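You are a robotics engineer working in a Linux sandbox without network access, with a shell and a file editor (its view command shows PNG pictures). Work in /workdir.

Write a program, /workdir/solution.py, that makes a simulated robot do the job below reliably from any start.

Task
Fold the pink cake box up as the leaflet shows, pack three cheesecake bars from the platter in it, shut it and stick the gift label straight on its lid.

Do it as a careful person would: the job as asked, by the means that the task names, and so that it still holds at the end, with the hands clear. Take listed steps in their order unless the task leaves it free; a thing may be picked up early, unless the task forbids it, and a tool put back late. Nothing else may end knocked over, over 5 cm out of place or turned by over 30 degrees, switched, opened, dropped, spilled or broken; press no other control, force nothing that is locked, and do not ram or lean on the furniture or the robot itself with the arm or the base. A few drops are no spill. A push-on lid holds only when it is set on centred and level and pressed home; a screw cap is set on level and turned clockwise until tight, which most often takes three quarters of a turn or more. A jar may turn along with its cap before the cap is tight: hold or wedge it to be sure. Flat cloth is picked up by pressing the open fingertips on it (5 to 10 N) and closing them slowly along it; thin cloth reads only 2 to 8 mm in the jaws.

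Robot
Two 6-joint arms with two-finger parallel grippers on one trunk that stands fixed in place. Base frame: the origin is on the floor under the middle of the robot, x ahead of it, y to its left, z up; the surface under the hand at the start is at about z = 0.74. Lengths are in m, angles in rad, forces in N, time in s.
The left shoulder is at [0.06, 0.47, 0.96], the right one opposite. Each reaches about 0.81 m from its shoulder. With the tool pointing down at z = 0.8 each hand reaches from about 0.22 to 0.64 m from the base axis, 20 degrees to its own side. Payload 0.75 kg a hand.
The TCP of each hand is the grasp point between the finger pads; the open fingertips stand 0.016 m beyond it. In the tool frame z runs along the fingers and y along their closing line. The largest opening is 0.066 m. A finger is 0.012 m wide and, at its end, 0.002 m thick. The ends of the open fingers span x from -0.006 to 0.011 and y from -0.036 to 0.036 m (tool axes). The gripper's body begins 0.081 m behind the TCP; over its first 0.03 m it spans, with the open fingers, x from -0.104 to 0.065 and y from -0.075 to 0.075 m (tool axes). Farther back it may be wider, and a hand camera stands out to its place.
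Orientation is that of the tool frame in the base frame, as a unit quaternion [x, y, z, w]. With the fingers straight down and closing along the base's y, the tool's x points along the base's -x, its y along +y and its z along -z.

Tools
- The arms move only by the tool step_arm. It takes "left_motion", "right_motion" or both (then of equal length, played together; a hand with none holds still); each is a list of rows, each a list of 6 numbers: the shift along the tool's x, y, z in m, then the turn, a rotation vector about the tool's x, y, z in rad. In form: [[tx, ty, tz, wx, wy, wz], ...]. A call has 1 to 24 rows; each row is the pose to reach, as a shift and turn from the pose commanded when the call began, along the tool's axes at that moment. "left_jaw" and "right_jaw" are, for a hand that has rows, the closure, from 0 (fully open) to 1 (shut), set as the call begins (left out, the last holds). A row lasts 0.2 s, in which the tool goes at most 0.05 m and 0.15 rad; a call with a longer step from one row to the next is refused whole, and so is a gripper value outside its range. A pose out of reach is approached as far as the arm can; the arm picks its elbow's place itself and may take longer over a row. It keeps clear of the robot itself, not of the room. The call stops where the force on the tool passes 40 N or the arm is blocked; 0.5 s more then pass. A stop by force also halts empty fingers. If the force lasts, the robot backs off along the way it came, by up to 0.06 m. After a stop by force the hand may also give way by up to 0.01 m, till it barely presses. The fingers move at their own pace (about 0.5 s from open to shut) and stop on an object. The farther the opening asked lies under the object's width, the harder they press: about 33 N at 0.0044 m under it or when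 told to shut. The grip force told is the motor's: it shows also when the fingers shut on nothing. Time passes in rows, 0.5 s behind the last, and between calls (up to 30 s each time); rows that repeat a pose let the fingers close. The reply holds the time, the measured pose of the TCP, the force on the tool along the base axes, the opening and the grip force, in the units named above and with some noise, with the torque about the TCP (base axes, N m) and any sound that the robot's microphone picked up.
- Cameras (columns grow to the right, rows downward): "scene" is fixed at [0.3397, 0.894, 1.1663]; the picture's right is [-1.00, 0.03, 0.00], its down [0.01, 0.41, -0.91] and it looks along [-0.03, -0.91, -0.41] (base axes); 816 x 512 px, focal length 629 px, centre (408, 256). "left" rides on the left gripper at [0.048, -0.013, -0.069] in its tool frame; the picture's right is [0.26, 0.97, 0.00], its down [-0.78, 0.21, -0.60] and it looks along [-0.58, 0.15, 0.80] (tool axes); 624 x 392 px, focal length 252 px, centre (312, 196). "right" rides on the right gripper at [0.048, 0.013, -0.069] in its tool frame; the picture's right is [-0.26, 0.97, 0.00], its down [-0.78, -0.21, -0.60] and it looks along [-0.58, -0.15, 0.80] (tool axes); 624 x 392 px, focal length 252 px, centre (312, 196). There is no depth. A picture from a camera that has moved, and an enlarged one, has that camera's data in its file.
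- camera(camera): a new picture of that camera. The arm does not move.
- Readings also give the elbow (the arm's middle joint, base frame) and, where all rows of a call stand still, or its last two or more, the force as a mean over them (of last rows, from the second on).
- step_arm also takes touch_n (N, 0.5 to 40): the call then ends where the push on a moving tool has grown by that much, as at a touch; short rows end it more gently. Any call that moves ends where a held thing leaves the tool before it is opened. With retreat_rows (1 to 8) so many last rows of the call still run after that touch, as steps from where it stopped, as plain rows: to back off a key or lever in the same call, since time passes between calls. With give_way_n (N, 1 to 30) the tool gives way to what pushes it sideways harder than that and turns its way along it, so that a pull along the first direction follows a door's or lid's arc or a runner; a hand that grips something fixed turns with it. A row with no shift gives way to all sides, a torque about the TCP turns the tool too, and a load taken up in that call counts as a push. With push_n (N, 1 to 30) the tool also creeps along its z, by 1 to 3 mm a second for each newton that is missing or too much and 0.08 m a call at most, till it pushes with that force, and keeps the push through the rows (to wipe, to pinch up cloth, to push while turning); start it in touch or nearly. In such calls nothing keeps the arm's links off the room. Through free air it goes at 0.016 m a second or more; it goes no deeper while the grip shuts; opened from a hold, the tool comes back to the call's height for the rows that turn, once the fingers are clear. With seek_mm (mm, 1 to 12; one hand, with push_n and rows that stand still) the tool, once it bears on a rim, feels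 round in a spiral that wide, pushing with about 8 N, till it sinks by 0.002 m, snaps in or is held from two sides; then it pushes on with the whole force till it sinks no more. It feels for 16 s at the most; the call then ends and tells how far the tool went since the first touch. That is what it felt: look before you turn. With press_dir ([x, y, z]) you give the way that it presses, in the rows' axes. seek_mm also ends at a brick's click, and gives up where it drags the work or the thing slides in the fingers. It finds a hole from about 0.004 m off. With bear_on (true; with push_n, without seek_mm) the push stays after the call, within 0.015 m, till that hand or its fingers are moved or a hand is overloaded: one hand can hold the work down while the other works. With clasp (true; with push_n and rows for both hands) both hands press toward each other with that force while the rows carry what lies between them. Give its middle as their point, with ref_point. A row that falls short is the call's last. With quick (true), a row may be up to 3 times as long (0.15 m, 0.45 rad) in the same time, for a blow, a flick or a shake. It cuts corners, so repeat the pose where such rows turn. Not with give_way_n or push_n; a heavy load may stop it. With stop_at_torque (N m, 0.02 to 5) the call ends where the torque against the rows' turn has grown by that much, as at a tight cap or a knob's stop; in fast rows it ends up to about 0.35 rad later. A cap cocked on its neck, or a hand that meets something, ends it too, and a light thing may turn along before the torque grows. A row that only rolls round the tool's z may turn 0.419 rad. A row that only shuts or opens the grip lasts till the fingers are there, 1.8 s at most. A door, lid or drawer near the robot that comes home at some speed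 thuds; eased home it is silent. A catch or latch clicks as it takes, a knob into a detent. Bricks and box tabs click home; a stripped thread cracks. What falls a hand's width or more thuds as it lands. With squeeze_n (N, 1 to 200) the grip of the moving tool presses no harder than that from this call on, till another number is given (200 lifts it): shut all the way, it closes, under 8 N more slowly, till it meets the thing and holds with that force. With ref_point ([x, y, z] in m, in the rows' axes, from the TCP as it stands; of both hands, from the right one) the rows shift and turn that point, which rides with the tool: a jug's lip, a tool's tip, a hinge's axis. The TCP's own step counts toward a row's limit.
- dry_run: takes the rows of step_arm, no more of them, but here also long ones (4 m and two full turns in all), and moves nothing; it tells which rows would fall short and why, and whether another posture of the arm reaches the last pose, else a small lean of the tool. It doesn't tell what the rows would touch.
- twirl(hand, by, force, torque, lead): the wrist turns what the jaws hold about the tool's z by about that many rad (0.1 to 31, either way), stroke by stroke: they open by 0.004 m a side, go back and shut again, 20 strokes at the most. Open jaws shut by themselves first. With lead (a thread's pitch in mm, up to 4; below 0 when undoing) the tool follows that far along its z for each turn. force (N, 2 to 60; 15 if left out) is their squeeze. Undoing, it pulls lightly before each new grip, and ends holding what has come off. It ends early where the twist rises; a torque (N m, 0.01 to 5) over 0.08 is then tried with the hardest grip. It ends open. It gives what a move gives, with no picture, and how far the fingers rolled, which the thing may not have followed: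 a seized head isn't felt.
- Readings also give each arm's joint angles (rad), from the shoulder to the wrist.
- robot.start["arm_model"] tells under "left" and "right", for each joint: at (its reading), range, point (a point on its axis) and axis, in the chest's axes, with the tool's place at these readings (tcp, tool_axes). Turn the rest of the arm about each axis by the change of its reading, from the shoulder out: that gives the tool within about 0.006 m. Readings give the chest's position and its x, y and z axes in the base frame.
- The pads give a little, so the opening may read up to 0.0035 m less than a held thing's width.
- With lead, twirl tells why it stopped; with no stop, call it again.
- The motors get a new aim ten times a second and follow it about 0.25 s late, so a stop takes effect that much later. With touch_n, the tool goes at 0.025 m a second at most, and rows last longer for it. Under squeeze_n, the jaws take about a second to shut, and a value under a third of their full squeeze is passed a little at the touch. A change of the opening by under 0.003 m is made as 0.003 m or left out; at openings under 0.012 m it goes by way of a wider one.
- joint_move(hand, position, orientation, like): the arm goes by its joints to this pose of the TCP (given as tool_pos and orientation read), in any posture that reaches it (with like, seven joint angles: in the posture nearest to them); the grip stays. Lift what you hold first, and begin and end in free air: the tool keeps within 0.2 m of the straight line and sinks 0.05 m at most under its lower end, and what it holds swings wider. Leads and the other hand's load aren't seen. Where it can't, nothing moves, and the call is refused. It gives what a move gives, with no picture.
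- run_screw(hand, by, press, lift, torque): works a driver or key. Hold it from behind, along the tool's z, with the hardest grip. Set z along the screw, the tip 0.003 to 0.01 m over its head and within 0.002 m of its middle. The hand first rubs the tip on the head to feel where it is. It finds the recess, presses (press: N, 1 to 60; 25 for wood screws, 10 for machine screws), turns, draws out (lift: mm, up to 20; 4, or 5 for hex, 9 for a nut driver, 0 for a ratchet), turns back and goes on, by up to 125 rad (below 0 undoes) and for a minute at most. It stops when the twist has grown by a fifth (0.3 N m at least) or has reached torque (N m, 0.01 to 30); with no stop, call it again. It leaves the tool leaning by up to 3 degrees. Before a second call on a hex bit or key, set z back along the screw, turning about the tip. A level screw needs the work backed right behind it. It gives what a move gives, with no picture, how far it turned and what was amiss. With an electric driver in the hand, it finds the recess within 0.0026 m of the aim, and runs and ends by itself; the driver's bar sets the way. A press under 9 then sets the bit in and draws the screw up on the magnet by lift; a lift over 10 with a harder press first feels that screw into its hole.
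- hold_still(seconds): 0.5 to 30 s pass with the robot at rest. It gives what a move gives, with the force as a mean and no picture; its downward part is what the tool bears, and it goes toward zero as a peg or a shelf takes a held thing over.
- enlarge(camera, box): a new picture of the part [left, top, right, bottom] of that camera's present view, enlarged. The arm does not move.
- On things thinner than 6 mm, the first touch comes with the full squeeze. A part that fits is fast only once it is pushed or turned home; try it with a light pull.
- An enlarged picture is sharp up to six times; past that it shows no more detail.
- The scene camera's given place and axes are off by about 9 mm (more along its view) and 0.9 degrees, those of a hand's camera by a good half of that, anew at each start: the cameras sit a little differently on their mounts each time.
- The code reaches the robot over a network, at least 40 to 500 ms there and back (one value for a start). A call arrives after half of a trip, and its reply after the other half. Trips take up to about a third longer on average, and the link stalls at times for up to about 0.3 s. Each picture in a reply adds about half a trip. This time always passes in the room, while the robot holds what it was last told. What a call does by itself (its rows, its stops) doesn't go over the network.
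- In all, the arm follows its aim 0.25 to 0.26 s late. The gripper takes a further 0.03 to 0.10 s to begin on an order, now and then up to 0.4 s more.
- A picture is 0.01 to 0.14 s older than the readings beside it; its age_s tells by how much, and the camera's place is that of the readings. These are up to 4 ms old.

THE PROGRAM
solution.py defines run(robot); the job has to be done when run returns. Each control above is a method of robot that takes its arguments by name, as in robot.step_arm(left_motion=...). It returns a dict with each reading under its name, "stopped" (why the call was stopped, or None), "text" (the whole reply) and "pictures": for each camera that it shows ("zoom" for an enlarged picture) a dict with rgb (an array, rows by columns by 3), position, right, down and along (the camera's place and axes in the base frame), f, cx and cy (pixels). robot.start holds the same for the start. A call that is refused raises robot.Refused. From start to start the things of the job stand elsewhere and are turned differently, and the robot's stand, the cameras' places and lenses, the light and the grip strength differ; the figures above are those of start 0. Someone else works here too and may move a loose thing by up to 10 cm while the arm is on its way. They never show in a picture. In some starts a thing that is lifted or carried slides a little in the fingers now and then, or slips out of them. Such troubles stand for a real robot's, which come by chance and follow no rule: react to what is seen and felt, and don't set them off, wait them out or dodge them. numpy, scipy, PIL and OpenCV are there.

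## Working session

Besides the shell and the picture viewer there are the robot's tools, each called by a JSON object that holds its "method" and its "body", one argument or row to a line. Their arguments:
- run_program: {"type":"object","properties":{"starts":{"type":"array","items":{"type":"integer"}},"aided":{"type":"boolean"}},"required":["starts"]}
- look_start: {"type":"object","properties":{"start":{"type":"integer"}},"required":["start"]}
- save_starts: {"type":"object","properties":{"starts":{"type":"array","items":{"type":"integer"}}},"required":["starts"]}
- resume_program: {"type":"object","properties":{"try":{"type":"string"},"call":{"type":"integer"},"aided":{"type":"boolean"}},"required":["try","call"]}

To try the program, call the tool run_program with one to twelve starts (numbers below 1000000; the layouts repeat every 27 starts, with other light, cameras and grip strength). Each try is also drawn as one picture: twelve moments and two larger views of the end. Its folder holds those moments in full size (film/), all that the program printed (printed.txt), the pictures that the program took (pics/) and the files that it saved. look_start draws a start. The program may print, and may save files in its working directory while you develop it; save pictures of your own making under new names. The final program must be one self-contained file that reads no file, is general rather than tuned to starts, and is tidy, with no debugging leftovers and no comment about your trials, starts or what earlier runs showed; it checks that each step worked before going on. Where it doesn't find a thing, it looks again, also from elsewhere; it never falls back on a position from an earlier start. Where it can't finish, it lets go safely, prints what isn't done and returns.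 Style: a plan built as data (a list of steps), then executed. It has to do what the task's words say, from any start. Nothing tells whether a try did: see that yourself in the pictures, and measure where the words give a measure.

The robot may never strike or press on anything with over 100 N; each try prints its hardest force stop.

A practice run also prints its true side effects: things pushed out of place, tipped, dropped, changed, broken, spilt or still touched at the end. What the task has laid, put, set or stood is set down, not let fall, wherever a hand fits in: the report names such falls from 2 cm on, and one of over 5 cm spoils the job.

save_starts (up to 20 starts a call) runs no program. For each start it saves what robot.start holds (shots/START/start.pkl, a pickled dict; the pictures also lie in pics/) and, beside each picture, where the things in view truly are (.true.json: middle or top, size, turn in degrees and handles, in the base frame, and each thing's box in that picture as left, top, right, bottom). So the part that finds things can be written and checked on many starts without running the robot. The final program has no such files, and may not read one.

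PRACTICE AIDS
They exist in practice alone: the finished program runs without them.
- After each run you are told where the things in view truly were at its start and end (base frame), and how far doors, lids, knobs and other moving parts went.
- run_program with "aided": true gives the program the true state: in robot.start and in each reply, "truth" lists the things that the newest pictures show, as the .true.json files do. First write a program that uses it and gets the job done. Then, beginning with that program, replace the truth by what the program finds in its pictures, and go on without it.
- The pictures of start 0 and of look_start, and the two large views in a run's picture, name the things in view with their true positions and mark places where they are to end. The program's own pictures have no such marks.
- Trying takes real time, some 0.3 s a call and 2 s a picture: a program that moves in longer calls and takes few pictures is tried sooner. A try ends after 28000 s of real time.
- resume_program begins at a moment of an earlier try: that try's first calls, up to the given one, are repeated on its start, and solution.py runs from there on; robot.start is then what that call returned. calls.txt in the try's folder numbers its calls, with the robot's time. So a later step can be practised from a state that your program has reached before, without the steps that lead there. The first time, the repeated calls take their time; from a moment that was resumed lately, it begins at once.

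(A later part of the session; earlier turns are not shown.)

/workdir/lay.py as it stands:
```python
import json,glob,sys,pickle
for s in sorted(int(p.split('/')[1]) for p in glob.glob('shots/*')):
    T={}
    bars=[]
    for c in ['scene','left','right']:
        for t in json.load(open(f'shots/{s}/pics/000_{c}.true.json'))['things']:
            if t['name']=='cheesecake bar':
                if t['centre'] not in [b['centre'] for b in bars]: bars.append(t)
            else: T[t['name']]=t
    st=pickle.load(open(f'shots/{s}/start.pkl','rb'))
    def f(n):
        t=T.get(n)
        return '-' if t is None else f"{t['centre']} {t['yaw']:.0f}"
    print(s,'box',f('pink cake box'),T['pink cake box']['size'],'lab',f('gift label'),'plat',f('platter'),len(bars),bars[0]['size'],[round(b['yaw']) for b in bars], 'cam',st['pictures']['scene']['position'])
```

```bash
cd /workdir && cat src/h_job.py
```

```text
class Job(Bench):
    """The skills. Each begins and ends with the hands free; s is -1 for the left side and 1 for the right."""

    def __init__(self, api):
        super().__init__(api)
        self.beyond = dict.fromkeys(SIDE, 0.0)  # how far above a side wall's upper crease its top is pinched, mm
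        self.latched, self.labelled = set(), False

    def rock(self, arm, hinge, out, length, mount, start, top):
        """Raise a panel from one angle to another: stand one finger on its crease, draw the other against its
        edge, and tip the hand. A panel that is already raised may also ride up that finger."""
        bot, press = self.bot, 22
        upright = self.on(1, (*hinge, CARD), (0, 0), mount)
        out = self.way(*out)
        axis = np.cross(out, UP)

        def tipped(pivot, angle, width=None):
            R = turn(axis * np.radians(angle)) @ upright[:3, :3]
            return straddle(pose(pivot - R @ TIP, R), out, (width or arm.width / MM) + 2)

        foot = apply(upright, TIP) + (length * cosd(min(start, 30)) - 63) * MM * out
        bot.swing(arm, raised(tipped(foot, -2, 66), 60), jaw=66)
        self.glance(arm)
        bot.settle(arm, raised(tipped(foot, -2, 66), 8))
        bot.go(arm, tipped(foot, -2, 66))
        bot.go(arm, arm.goal, arm.goal, push=-press * UP)
        bot.go(arm, *[arm.goal] * 6, jaw=0 if start < 8 else 38, squeeze_n=12)
        if arm.width < 0.045 and start < 8:
            raise Trouble('the finger slid over the edge of the card')
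        pivot, angle = np.r_[apply(straddle(arm.pose, -out, arm.width / MM + 2), TIP)[:2], foot[2]], 0
        for _ in range(4):
            ridden = 0 if start < 8 else np.degrees(np.arccos(min(arm.width / MM / length, cosd(start))))
            more = np.clip(min(top - ridden, 50) - angle, 0, 14)
            if more > 2:
                bot.go(arm, *[tipped(pivot, angle + t * more) for t in (1 / 3, 2 / 3, 1)], push=-0.7 * press * UP)
                angle += more
        bot.wait(3)
        bot.go(arm, tipped(pivot, 0.75 * angle), tipped(pivot, 0.5 * angle))
        bot.go(arm, raised(arm.goal, 3), arm.goal, arm.goal, push=0, jaw=66, squeeze_n=200)
        bot.go(arm, pose(0.06 * (UP + 0.2 * out)) @ arm.goal)

    def rock_front(self):
        self.rock(self.bot.right, (58, -56.5), (0, -1), 63, (-1, 0), self.box.angles['front'], 80)

    def rock_side(self, s):
        self.rock(self.hands(s)[0], (s * 163.2, -10), (s, 0), 61, (0, -1), self.box.angles[f'{SIDE[s]} inner'], 45)

    def flap(self, s, panel, angles, x, y, slant, off=0):
        """A hand that reaches in from the side to pinch a panel at a point, with the box folded to these angles."""
        R = axes((-s * cosd(slant), -sind(slant), 0), (s * sind(slant), -cosd(slant), 0))
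        return self.box.folded(angles).frames()[panel] @ pose(np.array([s * x, y, CARD / 2 + off]) * MM - R @ TIP, R)

    def back_ear(self, s, angle, wall):
        ear = f'{SIDE[s]} back ear'
        return self.flap(s, ear, {ear: angle, 'back': wall}, 107, 92.5, 36)

    def seesaw(self):
        """Press the raised front wall down so that the rest of the blank rises, and pinch the left back ear."""
        bot, (left, right), front = self.bot, self.bot.arms, self.box.angles['front']
        tilted = lambda tilt: about(apply(self.box.frame, [0, -56.5 * MM, 0]), self.way(1, 0), tilt)
        finger = lambda y, z: self.on(1, (30, y, z), (20, 18), (-1, 0))
        y, z, ear = -56.5 - 45 * cosd(front), 45 * sind(front), self.back_ear(-1, 20, 0)
        bot.swing(left, raised(drawn_back(tilted(25) @ ear, 90), 110), True)
        bot.go(left, raised(drawn_back(tilted(25) @ ear, 80), 40), jaw=66)
        bot.swing(right, finger(y - 3, z + 48), jaw=0)
        self.glance(right)
        bot.go(right, finger(y, z + 10))
        bot.go(right, finger(y / 3 - 68, 0.75 * z), finger(-102, 5), step=0.008, push=-6 * UP)
        views = [self.view('left'), self.view('scene')]
        tilt = max(range(50), key=lambda tilt: sum(
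            view.overlap(apply(tilted(tilt), self.box.folded({'front': tilt}).edges()[0])) for view in views))
        if tilt < 9:
            raise Trouble('the blank did not rise')
        grip = tilted(max(tilt, 20)) @ ear
        bot.settle(left, drawn_back(grip, 60))
        bot.go(left, grip, step=0.015)
        self.pinch(left)
        bot.go(right, self.on(1, (30, -100, 50), (20, 5), (-1, 0)), self.on(1, (200, -70, 150), (20, 5), (-1, 0)), push=0)

    def fold_back_wall(self):
        """Swing the back wall far over by its ear and press it farther, since it springs back by a third."""
        bot, (left, right) = self.bot, self.bot.arms
        ear = lambda wall: self.back_ear(-1, np.clip((90 - wall) / 2, -22, 28), wall)
        finger = lambda *tip: self.on(1, tip, (12, 10), (1, 0))
        behind = lambda wall: finger(45, 56.5 + 50 * cosd(wall), 3 + 50 * sind(wall))
        if self.box.angles['back'] < 30:
            self.seesaw()
            bot.go(left, ear(45), step=0.01)
            start = 60
        else:
            start = self.box.angles['back']
            self.take_back_ear(-1)
        bot.go(left, *map(ear, np.linspace(start, 140, 9)), push=-6 * UP, step=0.01)
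        bot.swing(right, finger(200, 40, 120), jaw=0)
        bot.go(right, finger(60, 40, 90))
        bot.settle(right, raised(behind(136), 15))
        bot.go(right, behind(136), behind(140))
        bot.go(left, left.goal, left.goal, jaw=36, push=0)
        bot.go(right, behind(147), behind(154), step=0.005, push=-12 * UP)
        bot.wait(6)
        bot.go(right, behind(147), behind(138), step=0.005, push=-3 * UP)
        bot.go(left, *[left.goal] * 5, jaw=0, push=-4 * UP)
        bot.go(right, raised(behind(138), 20), finger(60, 40, 90), finger(220, 0, 140), push=0)
        bot.go(left, ear(130), ear(120), ear(108), self.back_ear(-1, -3, 92), push=-3 * UP)
        bot.go(left, left.goal, left.goal, jaw=30, push=0)
        bot.go(left, raised(drawn_back(left.goal, 70), 20))

    def take_back_ear(self, s):
        bot, arm = self.bot, self.hands(s)[0]
        grip = self.back_ear(s, max(self.box.angles[f'{SIDE[s]} back ear'], -9), self.box.angles['back'])
        bot.swing(arm, raised(drawn_back(grip, 100), 70), True)
        bot.settle(arm, drawn_back(grip, 60), jaw=40)
        bot.go(arm, grip, step=0.015)
        self.pinch(arm)

    def fold_back_ear(self, s):
        bot, (arm, other) = self.bot, self.hands(s)
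        ear = lambda angle: self.back_ear(s, angle, 90)
        self.hold(other, self.handle(-s), 22)
        self.take_back_ear(s)
        bot.go(arm, *map(ear, np.linspace(max(self.box.angles[f'{SIDE[s]} back ear'], 0), 140, 8)))
        bot.wait(6)
        bot.go(arm, ear(120), ear(100), ear(92))
        bot.go(arm, arm.goal, arm.goal, jaw=24)
        bot.go(arm, raised(drawn_back(ear(88), 30), 20), raised(drawn_back(ear(85), 70), 50))
        self.park(s)
        self.let_go(other, 120)

    def fold_front_wall(self):
        """Push the front wall far over with a fingertip."""
        bot, (left, right) = self.bot, self.bot.arms
        finger = lambda y, z, lean: self.on(1, (35, y, z), (-15, lean), (0, -1))
        arc = lambda angle, radius, lean: finger(-56.5 - radius * cosd(angle), 1 + radius * sind(angle), lean)
        self.hold(right, self.on(1, (145, 0, 3), (18, 0), (1, 0)), 25)
        bot.swing(left, finger(-125, 100, 5), jaw=0)
        bot.go(left, finger(-124, 16, 5))
        bot.go(left, arc(25, 58, 5), arc(40, 52, 0), arc(55, 50, -5), arc(70, 50, -10),
               *[arc(angle, 52, -12) for angle in range(85, 161, 15)], step=0.008, push=-4 * UP)
        bot.wait(12)
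        bot.go(left, *[arc(angle, 52, -12) for angle in (130, 110, 90, 70)], arc(65, 60, -10), arc(75, 110, -10), step=0.015, push=0)
        self.park(-1)
        self.let_go(right, 120)

    def fold_front_ear(self, s):
        bot, (arm, other) = self.bot, self.hands(s)
        ear = lambda angle: self.on(s, (90 + 30 * cosd(angle), -57.5 + 30 * sind(angle), 36), (0, 0), (-cosd(angle), -sind(angle)))
        start = max(self.box.angles[f'{SIDE[s]} front ear'], 0)
        self.hold(other, self.handle(-s), 22)
        bot.swing(arm, raised(ear(start), 64), jaw=36)
        bot.settle(arm, raised(ear(start), 39))
        bot.go(arm, ear(start))
        self.pinch(arm)
        bot.go(arm, *map(ear, np.linspace(start, 140, 10)))
        bot.wait(8)
        bot.go(arm, ear(120), ear(100), ear(90))
        bot.go(arm, arm.goal, arm.goal, jaw=24)
        bot.go(arm, raised(ear(88), 74))
        self.park(s)
        self.let_go(other, 120)

    def across(self, s, x, y, z, lean, width=0):
        """A hand whose jaws open across a side wall, with its outer fingertip at a point."""
        return straddle(self.on(s, (x, y, z), lean), self.way(-s, 0), width)

    def hold_floor(self, s):
        self.hold(self.hands(s)[0], self.on(s, (50, -22, 3), (4, 0), (1, 0)), 24, high=110)

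    def crease_side(self, s):
        """Swing a side wall up by its raised end, then pinch it at its top and bend that over."""
        bot, (arm, other) = self.bot, self.hands(s)
        finger = lambda x, z, width: self.across(s, x, -8, z, (0, 0), width)

        def wall(angle, lean, radius=63.1, beyond=None):
            beyond = self.beyond[s] if beyond is None else beyond
            return self.across(s, 93.2 + radius * cosd(angle) + beyond * sind(lean), -8,
                               CARD / 2 + radius * sind(angle) + beyond * cosd(lean), (lean, 0))

        self.hold_floor(-s)
        if self.box.angles[f'{SIDE[s]} outer'] < 25:
            bot.swing(arm, finger(230, 90, 40), jaw=40)
            bot.settle(arm, finger(230, 8, 40))
            bot.go(arm, *[finger(x, z, 40) for x, z in ((219, 9), (211, 22), (199, 34), (183, 42), (170, 42))], step=0.008)
            bot.go(arm, *[finger(166, 42, 0)] * 5, jaw=0, squeeze_n=200)
            bot.go(arm, *[wall(angle, 0, 70, 40) for angle in range(10, 91, 10)], step=0.012)
            bot.wait(3)
            bot.go(arm, wall(70, 10, 70, 40), wall(55, 15, 70, 40))
            bot.go(arm, arm.goal, arm.goal, jaw=56)
        else:  # pinched too low the top stayed straight, too high the next crease bent instead
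            self.beyond[s] += 3 if self.box.angles[f'{SIDE[s]} top'] < 9 else -3
            bot.swing(arm, wall(48, 15, 70, 90), jaw=56)
        bot.settle(arm, wall(48, 15))
        bot.insist(arm, wall(56, 15), wall(68, 15), jaw=20, along=self.way(s * cosd(68), 0) + UP * sind(68), most=4, within=0.7)
        self.pinch(arm)
        bot.go(arm, wall(60, 0), wall(55, -10), wall(45, -20), wall(35, -28), wall(27, -28), step=0.008, push=0)
        bot.wait(4)
        bot.go(arm, wall(36, -22), wall(44, -15))
        bot.go(arm, arm.goal, arm.goal, jaw=30)
        bot.go(arm, wall(44, -15, beyond=80))
        self.park(s)
        self.let_go(other, 110)

    def latch_side(self, s):
        """Roll a side wall over the ears between the jaws, squeeze it, and press its tabs into the floor."""
        bot, (arm, other), inward = self.bot, self.hands(s), self.way(-s, 0)
        finger = lambda x, z, lean, width: self.across(s, x, -22, z, (lean, max(0, 8 - lean / 2)), width)
        self.hold_floor(-s)
        bot.heard = ''
        bot.swing(arm, finger(240, 110, 30, 64), True, jaw=64)
        bot.settle(arm, finger(205, 56, 33, 64))
        bot.go(arm, finger(150, 46, 33, 64), finger(125, 42, 33, 64), step=0.008, push=2 * inward)
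        bot.go(arm, finger(110, 44, 33, 64), step=0.008)
        bot.go(arm, finger(110, 46, 35, 50))
        bot.go(arm, arm.goal, jaw=50)
        for z, lean in ((48, 35), (46, 26), (43, 18), (39, 10)):
            bot.insist(arm, finger(97, z, lean, 50), along=inward, step=0.005)
        for width, z in ((41, 39), (32, 38), (23, 37)):
            bot.go(arm, finger(96, z, 2, width))
            bot.insist(arm, arm.goal, arm.goal, jaw=width, along=inward)
        bot.go(arm, finger(95, 28, 2, 23), push=0, step=0.005)
        bot.go(arm, finger(90.3, 28, 1, 0), jaw=12)
        self.pinch(arm, 6, 11)
        bot.go(arm, arm.goal, arm.goal, jaw=0, squeeze_n=13)
        for z in (18, 10, 2):
            bot.go(arm, finger(90.3, z, 1, 0), step=0.002)
        bot.go(arm, finger(90.3, self.where(arm)[2], 2, 0))
        bot.go(arm, arm.goal, jaw=30, squeeze_n=200)
        bot.go(arm, raised(arm.goal, 80))
        self.park(s)
        top = self.on(s, (87.5, -8, 67), (3, -8), (1, 0))
        self.hover(arm, top)
        for force in (0, 12, 24):
            bot.go(arm, top, top, push=-force * UP)
        if 'click' in bot.heard:
            self.latched.add(s)
        self.let_go(arm, 40)
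        self.park(s)
        self.let_go(other, 110)

    def bars_packed(self):
        """How many bars lie in the box, from the width of the red that the hands' cameras see there."""
        spots = apply(self.box.frame, plane(slice(-84, 85, 2), slice(-54, 55, 2), 28) * MM)
        red = np.max([sample(view.red, view.project(spots)) for view in self.views[1:]], axis=0)
        return round(2 * (red.mean(1) > 0.25).sum() / BAR[1])

    def pack(self, x):
        """Take the nearest bar by its sides and set it down in the box."""
        bot, left = self.bot, self.bot.left
        grip = lambda bar, z: bar @ pose([0, -8 * MM, TABLE + z * MM - bar[2, 3]], axes((0, sind(10), -cosd(10)), (0, 1, 0))) @ pose(-TIP)
        inside = lambda x, y, z: grip(self.box.frame @ pose(np.array([x, y, 0]) * MM), 10 + z)

        def awkwardness(bar):
            q, miss = left.chain.posture(grip(bar, 15))
            return 1000 * miss + 9 * (abs(q[5]) > 2.7) + q[5]

        def check_hold():
            if abs(left.width / MM - BAR[1]) > 6:
                raise Trouble('the bar is not in the jaws')

        if x == 0:
            self.make_way()
        bar = min(self.seek_bars(self.box, 3 - self.bars_packed()), key=lambda bar: norm(bar[:2, 3] - self.box.place[:2]))
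        bot.swing(left, grip(min((bar @ flat(0, 0, 0, yaw) for yaw in (90, -90)), key=awkwardness), 100), jaw=66)
        bot.settle(left, raised(left.goal, -10))
        bar = self.find_again(left, BAR_PATTERN, bar, 'bar')
        bar = min((bar @ flat(0, 0, 0, yaw) for yaw in (90, -90)), key=lambda bar: norm(grip(bar, 90) - left.goal))
        bot.settle(left, grip(bar, 50))
        bot.go(left, grip(bar, 15), step=0.015)
        bot.go(left, *[left.goal] * 4, jaw=0, squeeze_n=4.5)
        try:
            check_hold()
            bot.go(left, grip(bar, 30), step=0.008)
            check_hold()
            beside = self.box.frame @ pose([-0.19, 0, 0])
            roll = np.degrees(left.chain.posture(inside(-190, 0, 45))[0][5] - left.q[5])
            sweep = roll + wrap(yaw_of(beside) - yaw_of(bar) - roll)
            bot.go(left, grip(bar, 55), step=0.015)
            bot.go(left, *[grip(flat(*blend(bar, beside, t)[:3, 3], yaw_of(bar) + t * sweep), 55) for t in np.linspace(0, 1, 7)[1:]])
            check_hold()
            bot.go(left, inside(-150, 0, 80), step=0.02)
            bot.settle(left, inside(x, 2, 80), step=0.02)
            bot.settle(left, inside(x, 3, 35), step=0.015)
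            bot.go(left, inside(x, 3, 1), step=0.008)
        except (Trouble, bot.api.Refused):
            if left.width > 0.02:
                bot.go(left, raised(left.goal, 12 - (left.tip[2] - TABLE) / MM), step=0.008, touch_n=8)
            raise
        bot.go(left, left.goal, left.goal, jaw=46, squeeze_n=200)
        bot.go(left, inside(x, 3, 30), inside(x, -5, 90), inside(-120, -30, 110), step=0.015)

    def find_again(self, arm, pattern, frame, name):
        """A thing's frame as the hand that is about to take it sees it."""
        for found in find(self.view(arm.name), pattern, frame, 25, range(-10, 11, 5)):
            return found
        raise Trouble(f'the {name} has been moved')

    def make_way(self):
        """Open the jaws between two bars to slide them apart."""
        bot, left = self.bot, self.bot.left
        between = self.on(1, (0, -8, 12), (0, -10))
        self.hover(left, raised(between, 18), 100)
        bot.go(left, between, step=0.008)
        for width in (15, 26, 36):
            bot.go(left, left.goal, left.goal, jaw=width)
        bot.go(left, raised(between, 85), self.on(1, (-120, -35, 120), (0, -10)))

    def fold_tuck(self):
        bot, (left, right) = self.bot, self.bot.arms
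        tuck = lambda angle: self.flap(1, 'tuck', {'tuck': angle}, 60, 264, 20)
        start = self.box.angles['tuck']
        self.hold(left, self.handle(-1), 22)
        bot.swing(right, drawn_back(tuck(start), 90), True, jaw=40)
        bot.settle(right, drawn_back(tuck(start), 50))
        bot.go(right, tuck(start), step=0.015)
        self.pinch(right)
        bot.go(right, *map(tuck, np.linspace(start, 120, 9)))
        bot.go(right, tuck(100), tuck(80), tuck(72))
        bot.go(right, right.goal, jaw=30)
        bot.go(right, drawn_back(tuck(72), 90))
        self.park(1)
        self.let_go(left, 40)

    def fold_wing(self, s):
        """A wing has to be turned some way before it can be squeezed against the lid."""
        (self.turn_wing if self.box.angles[f'{SIDE[s]} wing'] < 42 else self.squeeze_wing)(s)

    def turn_wing(self, s):
        bot, (arm, other), name = self.bot, self.hands(s), f'{SIDE[s]} wing'
        wing = lambda angle: self.flap(s, name, {name: angle}, 115, 182, 20)
        start = self.box.angles[name]
        self.hold(other, self.handle(-s), 24)
        bot.swing(arm, drawn_back(wing(0), 90), True, jaw=40)
        bot.settle(arm, drawn_back(wing(start), 45))
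        bot.go(arm, wing(start), step=0.015)
        self.pinch(arm)
        bot.go(arm, *map(wing, np.linspace(start, 108, 7)))
        bot.wait(5)
        bot.go(arm, wing(85), wing(63))
        bot.go(arm, arm.goal, jaw=30)
        bot.go(arm, drawn_back(wing(63), 50), drawn_back(wing(35), 70))
        self.park(s)
        self.let_go(other, 40)

    def squeeze_wing(self, s):
        """With the front wall clamped, push the wing on with one finger and squeeze it toward the other, behind the lid."""
        bot, (arm, other), inward = self.bot, self.hands(s), self.way(-s, 0)
        clamp = lambda x, y, z: self.on(-s, (x, y, z), (10, 0), (1, 0))
        astride = lambda x, width, behind: self.flap(s, 'lid', {}, x, 180, 22, width / 2 - behind)
        bot.swing(other, clamp(70, -85, 100), jaw=30)
        self.glance(other)
        bot.settle(other, clamp(35, -56.5, 78))
        bot.go(other, clamp(35, -56.5, 42), step=0.015)
        self.pinch(other)
        bot.go(other, other.goal, push=-24 * UP)
        bot.swing(arm, astride(190, 37, 12), True, jaw=37)
        bot.settle(arm, astride(150, 37, 12))
        bot.go(arm, astride(110, 37, 12), astride(82, 37, 12), step=0.01, push=3 * inward)
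        bot.insist(arm, astride(66, 37, 12), along=inward, step=0.01, within=2)
        bot.insist(arm, astride(52, 37, 10), along=inward, step=0.01, within=2)
        bot.go(arm, *[astride(50, 22, 3)] * 6, jaw=0, squeeze_n=9, push=0)
        bot.go(arm, astride(50, 30, 4), jaw=30, squeeze_n=200)
        bot.go(arm, astride(56, 40, 5), jaw=42)
        bot.go(arm, astride(70, 44, 5), astride(100, 44, 5), astride(150, 44, 5), step=0.008)
        self.park(s)
        bot.go(other, other.goal, push=0)
        bot.go(other, other.goal, jaw=30)
        bot.go(other, clamp(35, -56.5, 76), clamp(70, -85, 100))

    def shut(self):
        """Bring the lid down between two fingers, the front one keeping the tuck bent, and press it home."""
        bot, (left, right), width = self.bot, self.bot.arms, 39
        finger = lambda y, z, lean: straddle(self.on(1, (35, y, z), (15, lean), (-1, 0)), self.way(0, 1), width)

        def on_tuck(lid, lean):
            frame = Box(0, 0, 0, {'back': 90, 'lid': lid, 'tuck': 117}).frames()['tuck']
            return finger(*(apply(frame, [0, 264 * MM, 0]) - TABLE * UP)[1:] / MM, lean)

        self.hold(left, self.handle(-1), 18)
        y = apply(inv(self.box.frame) @ self.box.frames()['lid'], [0, 229.1 * MM, CARD / 2 * MM])[1] / MM - 27
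        bot.swing(right, finger(y, 250, 0), jaw=width)
        bot.settle(right, finger(y, 212, 0))
        bot.go(right, finger(y - 2, 175, 0), on_tuck(0, 0), step=0.008, push=-5 * UP)
        for lid in (12, 22, 32):
            bot.go(right, on_tuck(lid, 0), step=0.006, push=self.way(0, -2) - 4 * UP)
        for lid in (44, 54, 62, 68, 73):
            bot.go(right, on_tuck(lid, 32 - lid), step=0.006, push=self.way(0, -1) - 2 * UP)
        _, y, z = apply(inv(self.box.frame) @ straddle(right.pose, self.way(0, 1), width), TIP) / MM
        rear = lambda y, z, lean: finger(y - width * cosd(lean), z + width * sind(lean), lean)
        bot.go(right, rear(y, z - 2, -25), rear(y, z - 4, -10), rear(y - 2, z - 5, 0), push=-4 * UP)
        bot.go(right, finger(-58, z - 6, 0), jaw=60)
        bot.go(right, finger(-62, 66, 0), step=0.005)
        bot.go(right, right.goal, right.goal, push=-12 * UP)
        self.let_go(right, 50)
        self.park(1)
        self.let_go(left)

    def peel_label(self):
        """Pinch the end of the label that stands out from its feeder, and peel it off."""
        bot, right = self.bot, self.bot.right
        label = self.seek_label()
        down = np.interp(label[0, 3], (0.29, 0.325), (60, 45))  # steeper where the robot's own stand is near
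        bot.swing(right, raised(drawn_back(on_label(label, -33, 0, down), 50), 50), jaw=28)
        bot.settle(right, drawn_back(on_label(label, -33, 0, down), 70))
        label = self.find_again(right, LABEL_PATTERN, label, 'label')
        bot.settle(right, drawn_back(on_label(label, -33, 0, down), 25))
        bot.settle(right, on_label(label, -33, 0, down), step=0.01)
        bot.go(right, *[right.goal] * 4, jaw=0, squeeze_n=200)
        bot.go(right, on_label(label, -31, 15, down - 5), on_label(label, -28, 35, down - 15), on_label(label, -28, 65, down - 15), step=0.005)
        bot.go(right, on_label(label, -28, 100, down - 15), step=0.01)

    def label_over_lid(self, frames):
        """The label as the left hand sees it from above, in the plane of one of these frames, or None."""
        self.bot.swing(self.bot.left, self.on(1, (-30, 20, 190), (-30, 0), (-1, 0)), jaw=66)
        view = self.view('left')
        found = [peak for frame in frames for peak in peaks(view, LABEL_PATTERN, frame, 20, range(-20, 21, 2), 1)[:1]]
        return max(found, key=lambda peak: peak[0])[1] if found else None

    def stick_label(self):
        """Lay the label on the lid, far end first, hold it down while the right hand lets go, and dab it on."""
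        bot, (left, right) = self.bot, self.bot.arms
        self.peel_label()
        self.checked = True
        goal = self.box.frame @ pose(np.array([20, 0, 66]) * MM)
        bot.go(right, on_label(goal, -25, 100, 25), step=0.02)
        bot.settle(right, on_label(goal, -22, 60, 25))
        hanging = lambda droop: goal @ pose([0, -0.022, 0.06], turn([-np.radians(droop), 0, 0])) @ pose([0, 0.033, 0])
        self.label_over_lid([hanging(droop) for droop in range(20, 51, 6)])
        bot.go(right, on_label(goal, -22, 38, 25), on_label(goal, -27, 22, 28), on_label(goal, -30, 9, 35), step=0.004)
        self.hold(left, self.on(1, (15, 20, 68), (-30, 0), (-1, 0)), 10)
        bot.go(right, right.goal, right.goal, jaw=12)
        bot.go(right, on_label(goal, -45, 6, 35), on_label(goal, -62, 6, 35), step=0.004, push=self.way(0, -3))
        bot.go(right, on_label(goal, -62, 60, 40), push=0)
        self.park(1)
        self.let_go(left, 12)
        for y in (37, 7, -7, -22, -37):
            spot = self.on(1, (20, y, 66), (-10, 0), (-1, 0))
            bot.go(left, raised(spot, 12), spot, step=0.008)
            bot.go(left, spot, push=-6 * UP)
            bot.go(left, raised(spot, 12), push=0)
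        bot.go(left, raised(left.goal, 70))
        label = self.label_over_lid([goal])
        self.labelled = label is not None and abs(yaw_of(inv(goal) @ label)) < 10
```

```bash
cd /workdir && cat src/i_plan.py; cat dev/fake.py; cat chk.py; cat dev/sub.py; python3 lay.py; ls dev runs | tail -60
```

```text
# Where a step wants the box: at best, and from and to (x, y, yaw); and points near it (mm) that the hands pass.
Need = namedtuple('Need', 'best low high hands')
FRONT_FREE = Need((0.36, -0.03, -90), (0.30, -0.07, -100), (0.38, -0.015, -60), [(32, -168, 80), (84, -168, 80), (135, -110, 80)])
SIDE_FREE = {s: Need((0.36, 0, -90), (0.30, -0.05, -100), (0.38, 0.04, -80), [(s * 262, -35, 40), (s * 262, 15, 40), (s * 275, -35, 80), (s * 275, 15, 80), (s * 215, 70, 80)]) for s in SIDE}
SEESAW = Need((0.35, 0, -90), (0.315, -0.04, -94), (0.365, 0.04, -80), [(-200, 100, 40), (-250, 150, 60)])
EARS = {s: Need((0.345, 0, -90), (0.33, min(0, -0.05 * s), -91 + min(0, 4 * s)), (0.355, max(0, -0.05 * s), -89 + max(0, 4 * s)),
                [(s * 215, 0, 40), (s * 310, 60, 40), (s * 215, 120, 40)]) for s in SIDE}
UPRIGHT = Need((0.345, 0, -90), (0.33, -0.04, -96), (0.37, 0.04, -84), [(0, 0, 0)])
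SHUT = Need((0.41, 0, -90), (0.39, -0.04, -100), (0.43, 0.05, -80), [(0, 0, 0)])

# A step: its skill and where that wants the box, the angles that it should leave the creases at, the least angles
# that will do, and any other test of its result.
Step = namedtuple('Step', 'title skill args need folds least test', defaults=({}, {}, lambda job: True))


def side_steps(s, n):
    return [Step(f'crease the {n} wall', Job.crease_side, (s,), UPRIGHT._replace(hands=SIDE_FREE[s].hands),
                 {f'{n} outer': 43, f'{n} top': 42, f'{n} inner': 22}, {f'{n} outer': 30, f'{n} top': 30}),
            Step(f'latch the {n} wall', Job.latch_side, (s,), UPRIGHT,
                 {f'{n} {part}': 90 for part in ('outer', 'top', 'inner', 'front ear', 'back ear')}, {f'{n} outer': 80},
                 lambda job: s in job.latched)]


PLAN = [
    Step('find the blank', Job.survey, (), None, test=lambda job: job.box is not None),
    Step('raise the front wall', Job.rock_front, (), FRONT_FREE, {'front': 27}, {'front': 18}),
    Step('raise the front wall more', Job.rock_front, (), FRONT_FREE, {'front': 46}, {'front': 38}),
    *[Step(f'raise the {n} end', Job.rock_side, (s,), SIDE_FREE[s], {f'{n} inner': 22}, {f'{n} inner': 15}) for s, n in SIDE.items()],
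    Step('fold the back wall', Job.fold_back_wall, (), SEESAW, {'back': 89, 'left back ear': -10, 'right back ear': -20}, {'back': 80}),
    *[Step(f'fold the {n} back ear', Job.fold_back_ear, (s,), EARS[s], {f'{n} back ear': 81}, {f'{n} back ear': 65})
      for s, n in SIDE.items()],
    Step('fold the front wall', Job.fold_front_wall, (), UPRIGHT, {'front': 89, 'left front ear': -16, 'right front ear': -16}, {'front': 78}),
    *[Step(f'fold the {n} front ear', Job.fold_front_ear, (s,), UPRIGHT, {f'{n} front ear': 78}, {f'{n} front ear': 62})
      for s, n in SIDE.items()],
    *side_steps(-1, 'left'),
    *side_steps(1, 'right'),
    Step('pack the first bar', Job.pack, (-28,), UPRIGHT, test=lambda job: job.bars_packed() >= 1),
    Step('pack the second bar', Job.pack, (28,), UPRIGHT, test=lambda job: job.bars_packed() >= 2),
    Step('pack the third bar', Job.pack, (0,), UPRIGHT, test=lambda job: job.bars_packed() >= 3),
    Step('fold the tuck', Job.fold_tuck, (), UPRIGHT, {'tuck': 59}, {'tuck': 45}),
    *[Step(f'turn the {n} wing', Job.fold_wing, (s,), UPRIGHT, {f'{n} wing': 54}, {f'{n} wing': 42}) for s, n in SIDE.items()],
    *[Step(f'fold the {n} wing', Job.fold_wing, (s,), UPRIGHT, {f'{n} wing': 83}, {f'{n} wing': 70}) for s, n in SIDE.items()],
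    Step('shut the lid', Job.shut, (), UPRIGHT, {'lid': 90, 'tuck': 90, 'left wing': 90, 'right wing': 90}, {'lid': 84}),
    Step('stick the label on', Job.stick_label, (), SHUT, test=lambda job: job.labelled),
]
TRIES = 4


def is_done(job, step):
    return step.test(job) and all(job.box.angles[name] >= angle for name, angle in step.least.items())


def carry_out(job, step):
    """Try a step till its result is seen."""
    for _ in range(TRIES):
        if is_done(job, step):
            return
        try:
            if step.need:
                job.bring(step.need)
            step.skill(job, *step.args)
            smooth = True
        except (Trouble, job.bot.api.Refused) as trouble:
            print(f'{step.title}: {trouble}')
            job.withdraw()
            smooth = False
        if job.box:
            job.look(step.folds, step.least, smooth)
    if not is_done(job, step):
        raise Trouble(f'it did not work in {TRIES} tries')


def run(robot):
    job = Job(robot)
    for number, step in enumerate(PLAN):
        try:
            carry_out(job, step)
        except (Trouble, robot.Refused) as trouble:
            job.withdraw()
            print(f'{step.title}: {trouble}\nNot done:', ', '.join(step.title for step in PLAN[number:]))
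            return
    print('The box is folded, packed, shut and labelled.')
"""kinematic stand-in with drawn pictures, to shake out plain errors"""
import os,sys,pickle,numpy as np,cv2,runpy
os.makedirs('/tmp/fake',exist_ok=True); os.chdir('/tmp/fake')
G={'__name__':'sol'}; exec(compile(open('/workdir/solution.py').read().replace('/workdir/ck/','/tmp/fake/'),'/workdir/solution.py','exec'),G); globals().update({k:v for k,v in G.items() if k[0]!='_' and k not in('print',)})
G['STOP']=99; G['PEEK']=[]
st=pickle.load(open('/workdir/shots/5/start.pkl','rb')); st.pop('truth',None)
class Fake:
    Refused=KeyboardInterrupt
    def __init__(s):
        s.start=st; s.arms={n:Arm(n,st) for n in('left','right')}; s.t=0; s.box=Box(*map(float,sys.argv[1:4])); s.w={'left':.066,'right':.066}; s.bars=0
        s.mount={n:inv(s.arms[n].raw)@s.campose(st['pictures'][n]) for n in s.arms}
    def campose(s,p): return pose(p['position'],np.array([p['right'],p['down'],p['along']]).T)
    def reply(s):
        r={'text':'','stopped':None,'time_s':s.t}
        for n,a in s.arms.items():
            r.update({n+'_tool_pos':a.raw[:3,3],n+'_orientation':Rotation.from_matrix(a.raw[:3,:3]).as_quat(),n+'_joint angles':np.insert(a.q,2,0),n+'_ft_force':np.zeros(3),n+'_ft_torque':np.zeros(3),n+'_gripper_width':s.w[n]})
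        return r
    def step_arm(s,**k):
        for n,a in s.arms.items():
            if n+'_motion' in k:
                assert 1<=len(k[n+'_motion'])<=24; T0=a.raw
                for row in k[n+'_motion']: a.raw=T0@pose(row[:3],turn(row[3:])); a.q=a.chain.ik(a.raw,a.q)[0]
                if n+'_jaw' in k:
                    f=sys._getframe(); names=[]
                    while f: names.append(f.f_code.co_name); f=f.f_back
                    s.w[n]=max(0.066*(1-k[n+'_jaw']),{12:.06,4.5:.039}.get(k.get('squeeze_n'),(.008 if 'latch_side' in names else .002) if 'pinch' in names else 0))
        s.t+=0.7+0.2*len(k.get('left_motion') or k['right_motion']); return s.reply()
    def joint_move(s,hand,position,orientation,like):
        a=s.arms[hand]; a.raw=pose(position,Rotation.from_quat(orientation).as_matrix()); a.q=a.chain.ik(a.raw,np.array(like)[JOINTS])[0]; s.t+=1.5; return s.reply()
    def hold_still(s,seconds): s.t+=seconds; return s.reply()
    def camera(s,camera):
        p=dict(st['pictures'][camera]); T=s.campose(p) if camera=='scene' else s.arms[camera].raw@s.mount[camera]
        im=np.full(p['rgb'].shape,190,np.uint8); fr=s.box.frames()
        def poly(P,col):
            l=apply(inv(T),P)
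            if l[:,2].min()>0.02: cv2.fillPoly(im,[np.round((l[:,:2]/l[:,2:]*p['f']+[p['cx']-.5,p['cy']-.5])*16).astype(np.int32)],col,cv2.LINE_AA,4)
        for n,pn in PANELS.items(): poly(apply(fr[n],np.c_[pn[3],np.full(len(pn[3]),2)]*MM),(190,125,140))
        for x in (-45,45,0)[:s.bars]: poly(apply(s.box.frame,np.array([(x+a*19,b*42,28) for a,b in((-1,-1),(1,-1),(1,1),(-1,1))])*MM),(170,30,40))
        p.update(rgb=im,position=T[:3,3],right=T[:3,0],down=T[:3,1],along=T[:3,2]); return {'pictures':{camera:p},'text':''}
F=Fake(); B=[flat(0.45+0.03*i,0.33+0.07*i,TABLE,-25) for i in range(3)]
G['find_bars']=lambda v:B[F.bars:]; G['red_patches']=lambda v:[(b,0) for b in B]; G['find_label']=lambda v:flat(0.53,-0.33,0.815,-100); G['find_leaflet']=lambda v:flat(0.66,0,TABLE,2)
def wrapskill(step):
    def f(job,*a):
        step.skill(job,*a); F.box=F.box.folded(step.folds); F.bars+=step.title.startswith('pack')
    return step._replace(skill=f)
G['PLAN'][:]=map(wrapskill,PLAN)
d=Bench.drag
def drag(job,*a,**k): d(job,*a,**k); F.box=Box(*job.box.place,F.box.angles)
Bench.drag=drag
G['run'](F)
"""rehearsal of the plan with a perfect robot: reach, singularities, collisions"""
import pickle,numpy as np,sys,final as S
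from final import *
st=pickle.load(open('shots/5/start.pkl','rb'))
SRC=open('final.py').read().split('\n')
import os; ALL=os.environ.get('ALL')
class Api:
    start=st; Refused=KeyError
def line():
    f=sys._getframe(2)
    while f.f_code.co_name in ('go','swing','settle','move','insist','sync','pinch','<lambda>'): f=f.f_back
    return f.f_code.co_name+': '+SRC[f.f_lineno-1].strip()[:60]
def inswing():
    f=sys._getframe(1)
    while f:
        if f.f_code.co_name=='swing': return True
        f=f.f_back
    return False
BOXES={'rail':((-22,-75,-85),(26,75,-62)),'cam':((45,-28,-90),(78,28,-62)),'mount':((-104,-21,-120),(-30,21,-85)),'body':((-35,-35,-200),(35,35,-85)),'fing':((-25,-30,-62),(25,30,-25))}
def corners(lo,hi,n=2): return np.stack(np.meshgrid(*[np.linspace(a,b,n) for a,b in zip(lo,hi)]),-1).reshape(-1,3)*MM
HP=np.vstack([corners(*b) for b in BOXES.values()]); HP3=np.vstack([corners(*b,4) for b in BOXES.values()])
def fingers(w): return np.array([(x,s*(w/2+y),z) for x,y,z in((0,2,16),(-15,15,-14),(15,15,-14),(-25,28,-44),(25,28,-44)) for s in(-1,1)])*MM
def surface(box):
    out=[];fr=box.frames()
    for n,p in PANELS.items():
        o=np.array(p[3],np.float32); g=[(x,y,1.4) for x in np.arange(o[:,0].min(),o[:,0].max()+1,9) for y in np.arange(o[:,1].min(),o[:,1].max()+1,9) if cv2.pointPolygonTest(o,(x,y),False)>=0]
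        out.append(apply(fr[n],np.array(g)*MM))
    return np.vstack(out+[box.edges()[0]])
def inside(T,pts,pad,w=None):
    l=apply(inv(T),pts)/MM; r=[n for n,(lo,hi) in BOXES.items() if ((l>np.array(lo)-pad)&(l<np.array(hi)+pad)).all(1).any()]
    if w is not None and ((np.abs(l[:,0])<10+pad)&(np.abs(np.abs(l[:,1])-w/2-4)<4+pad)&(l[:,2]>-30)&(l[:,2]<16+pad)).any(): r.append('tips')
    return r
class FakeView:
    def __init__(s,job): pass
    def overlap(s,p): return -abs(p[:,2].max()-TABLE-0.342*sind(TILT))
TILT=27
def rehearse(place,steps,bar=(0.45,0.33,25),label=(0.53,-0.33,-100),full=True,verbose=False):
    job=Job(Api()); bot=job.bot; issues={}; swept={}; cur=[None]; surf=[None,None]; clock=[0,0]
    def flag(*k): issues.setdefault(cur[0],{}).setdefault(k[:3],k[3:])
    def check(a,T,q):
        P=apply(T,np.vstack([HP,fingers(a.width/MM)])); h=P[:,2]-TABLE
        if h[:len(HP)-8].min()<0.012: flag('LOW',a.name,line(),h.min().round(3))
        low=P[(h<0.10)&(h>0.02),0]
        if len(low) and low.min()<0.165: flag('SLAB',a.name,line(),low.min().round(3))
        w=apply(T,[0,0,-0.2])
        if w[0]<0.14 and abs(w[1])<0.15: flag('TRUNK',a.name,line(),w.round(3))
        swept.setdefault(cur[0],[]).append(apply(inv(job.box.frame),P[h<0.11])/MM)
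        if full:
            o=bot.left if a is bot.right else bot.right
            r=inside(o.goal,apply(T,HP3),0)
            if r: flag('HANDS',a.name,line(),r)
            if inswing() or ALL:
                for k in (0,1):
                    r=inside(T,surf[k],2,None if ALL else a.width/MM)
                    if r: flag('BOX%d'%k,a.name,line(),r)
    def move(paths,jaws={},step=0.03,learn=False,**o):
        n=len(list(subdivide({a:[a.goal,*p] for a,p in paths.items()},step,0.13).values())[0]); clock[0]+=0.2*n+0.8; clock[1]+=1
        paths=subdivide({a:[a.goal,*p] for a,p in paths.items()},0.03,0.13)
        for a,p in paths.items():
            if a in jaws: a.width=max(jaws[a],2)*MM if o.get('squeeze_n') not in(12,4.5) else {12:0.057,4.5:0.039}[o['squeeze_n']]
            q=a.q_goal
            for T in p:
                q0=q; q,e=a.chain.ik(T,q)
                if e>0.002: flag('UNREACH',a.name,line(),apply(T,TIP).round(3),round(e,3),q.round(2)); q=a.chain.posture(p[-1],q[4]<0)[0]; break
                if abs(q[4])<0.2 and not inswing() or np.abs(q-q0).max()>0.6: flag('SINGULAR',a.name,line(),q.round(2))
                if q[2]>2.85: flag('STRETCH',a.name,line(),q.round(2))
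                check(a,T,q)
            a.q=a.q_goal=q; a.raw=a.goal=a.command=p[-1]; a.force=-a.push
    def sync(a,q=None):
        a.synced=True
        if q is not None: a.q=a.q_goal=q; a.raw=a.goal=a.command=a.chain.fk(q); check(a,a.goal,q); clock[0]+=1.5; clock[1]+=1
    def wait(s): clock[0]+=s
    bot.move=move; bot.sync=sync; bot.wait=wait
    job.glance=lambda a:None; job.pinch=lambda a,*k:bot.go(a,*[a.goal]*5,jaw=0); job.view=lambda n:FakeView(job); job.bars_packed=lambda:0
    B=flat(bar[0],bar[1],TABLE,bar[2]); S.find_bars=lambda v:[B]*1; job.find_again=lambda a,p,f,n:f; S.peaks=lambda *a:[]; S.find_label=lambda v:[flat(label[0],label[1],0.815,label[2])]
    job.box=Box(*place); surf[:]=[np.zeros((1,3))]*2
    for s in SIDE:
        a=job.hands(s)[0]; sync(a,a.chain.posture(hand_pose(AHEAD,s,*PARK))[0])
    issues.clear()
    for i,step in enumerate(PLAN):
        after=job.box.folded(step.folds)
        if i in steps:
            cur[0]=i; t0=list(clock)
            if place[0] is not None and full: surf[:]=surface(job.box),surface(after)
            try: step.skill(job,*step.args); job.park()
            except Trouble as e:
                flag('TROUBLE','',str(e))
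                for s in SIDE:
                    a=job.hands(s)[0]; a.push=np.zeros(3); sync(a,a.chain.posture(hand_pose(AHEAD,s,*PARK))[0])
            if verbose:
                print(i,step.title,'%.0f s %d calls'%(clock[0]-t0[0],clock[1]-t0[1]))
                for k,v in issues.get(i,{}).items(): print('    ',*k,*v)
        job.box=after; job.folds.update(step.folds)
    return issues,swept
if __name__=='__main__':
    if sys.argv[1]=='all':
        for i,step in enumerate(PLAN):
            if i and (len(sys.argv)<3 or str(i) in sys.argv[2:]): rehearse((min(step.need.best[0],0.36) if i<3 else step.need.best[0],0,-90),[i],verbose=True)
    elif sys.argv[1]=='corners':
        import itertools
        for i in map(int,sys.argv[2:]):
            n=PLAN[i].need; bad=[]
            for c in itertools.product(*zip(np.subtract(n.low,(.004,.004,2)),np.add(n.high,(.004,.004,2)))):
                r=rehearse(c,[i],full=False)[0].get(i)
                if r: bad.append(f'{np.round(c,3).tolist()} '+' '.join(sorted({k[0]+':'+k[1][:1] for k in r})))
            print(i,PLAN[i].title,*bad,sep='\n      ',flush=True)
    elif sys.argv[1]=='label':
        rehearse((0.41,0,-90),[24],label=tuple(map(float,sys.argv[2:5])),verbose=True)
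    elif sys.argv[1]=='at':
        rehearse(tuple(map(float,sys.argv[2:5])),list(map(int,sys.argv[5:])),verbose=True)
    else:
        for i in map(int,sys.argv[2:]):
            print(i,PLAN[i].title,'  rows X, groups yaw -105 -97 -90 -83 -75, columns Y -.06..+.09')
            for X in (0.30,0.32,0.34,0.36,0.38,0.40):
                row=[]
                for yaw in(-105,-97,-90,-83,-75):
                    g=''
                    for Y in (-0.06,-0.01,0.04,0.09):
                        r=rehearse((X,Y,yaw),[i],full=False)[0].get(i)
                        g+='.' if not r else sorted({'UNREACH':'U','TROUBLE':'U','SLAB':'b','SINGULAR':'s','STRETCH':'x','LOW':'l','TRUNK':'t'}[k[0]] for k in r)[0]
                    row.append(g)
                print('%.2f'%X,*row,flush=True)
def sub(p,*pairs):
    p='/workdir/'+p; s=open(p).read()
    for a,b in pairs:
        assert a in s,(p,a); s=s.replace(a,b)
    open(p,'w').write(s)
0 box [0.252, -0.017, 0.741] -99 [0.186, 0.113, 0.003] lab [0.427, -0.271, 0.815] -99 plat [0.346, 0.375, 0.743] 55 3 [0.086, 0.04, 0.025] [53, 57, 58] cam [0.3397 0.894  1.1663]
1 box [0.31, 0.004, 0.741] -55 [0.186, 0.113, 0.003] lab [0.458, -0.262, 0.815] -83 plat - 3 [0.086, 0.04, 0.025] [85, 89, 90] cam [ 0.2198 -0.8383  1.0539]
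2 box [0.498, 0.003, 0.741] 109 [0.186, 0.113, 0.003] lab [0.426, -0.362, 0.815] -67 plat [0.336, 0.481, 0.743] -48 3 [0.086, 0.04, 0.025] [-50, -45, -46] cam [ 0.0236 -0.9653  1.255 ]
3 box [0.36, -0.051, 0.741] -117 [0.186, 0.113, 0.003] lab [0.426, -0.352, 0.815] -114 plat - 3 [0.086, 0.04, 0.025] [162, 163, 158] cam [ 0.3602 -0.8333  1.2424]
4 box [0.392, 0.091, 0.741] 64 [0.186, 0.113, 0.003] lab [0.482, -0.27, 0.815] -87 plat - 3 [0.086, 0.04, 0.025] [158, 153, 157] cam [0.2332 1.0245 1.1138]
5 box [0.286, 0.003, 0.741] -90 [0.186, 0.113, 0.003] lab [0.562, -0.331, 0.815] -124 plat [0.465, 0.371, 0.743] 22 3 [0.086, 0.04, 0.025] [20, 25, 24] cam [ 0.2682 -0.8257  1.163 ]
6 box [0.353, 0.017, 0.741] -44 [0.186, 0.113, 0.003] lab [0.418, -0.374, 0.815] -85 plat - 3 [0.086, 0.04, 0.025] [-65, -69, -64] cam [0.0851 0.8775 1.2299]
7 box [0.34, 0.064, 0.741] -84 [0.186, 0.113, 0.003] lab [0.612, -0.272, 0.815] -119 plat [0.552, 0.357, 0.743] 112 3 [0.086, 0.04, 0.025] [114, 115, 110] cam [ 0.1483 -0.7972  1.1386]
8 box [0.379, -0.01, 0.741] -59 [0.186, 0.113, 0.003] lab [0.535, -0.344, 0.815] -87 plat - 3 [0.086, 0.04, 0.025] [118, 117, 113] cam [0.298  0.9221 1.2295]
9 box [0.336, 0.188, 0.741] -120 [0.186, 0.113, 0.003] lab [0.431, -0.289, 0.815] -83 plat - 3 [0.086, 0.04, 0.025] [154, 153, 149] cam [0.0836 1.0441 1.0977]
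10 box [0.451, -0.049, 0.741] 138 [0.186, 0.113, 0.003] lab [0.288, -0.389, 0.815] -75 plat - 3 [0.086, 0.04, 0.025] [138, 137, 133] cam [ 0.2527 -0.8989  1.2329]
11 box [0.348, -0.013, 0.741] -92 [0.186, 0.113, 0.003] lab [0.408, -0.407, 0.815] -116 plat - 3 [0.086, 0.04, 0.025] [18, 19, 14] cam [0.1202 0.937  1.132 ]
12 box [0.359, 0.029, 0.741] -119 [0.186, 0.113, 0.003] lab [0.554, -0.309, 0.815] -93 plat [0.341, 0.388, 0.743] 10 3 [0.086, 0.04, 0.025] [13, 8, 12] cam [0.2194 0.9654 1.1558]
13 box [0.28, 0.074, 0.741] -80 [0.186, 0.113, 0.003] lab [0.454, -0.274, 0.815] -124 plat [0.412, 0.368, 0.743] -50 3 [0.086, 0.04, 0.025] [-47, -52, -48] cam [ 0.2916 -0.7796  1.2125]
026_start5
027_start5
028_start5
029_start5
030_start5
031_start5
032_start5
033_start5
034_start5
035_start5
036_start5
037_start5
038_start5
039_start5
040_start5
041_start5
042_start5
043_start5
044_start5
045_start5
046_start5
047_start5
048_start5
049_start5
050_start5
051_start5
052_start5
053_start5
054_start5
055_start5
056_start5
057_start5
058_start5
059_start5
060_start5
061_start5
062_start5
063_start5
064_start5
065_start5
066_start5
067_start5
068_start5
069_start5
070_start5
071_start5
072_start5
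073_start5
074_start0
074_start2
074_start7
074_start9
075_start0
075_start2
075_start4
075_start9
076_start0
076_start2
076_start4
076_start9
```

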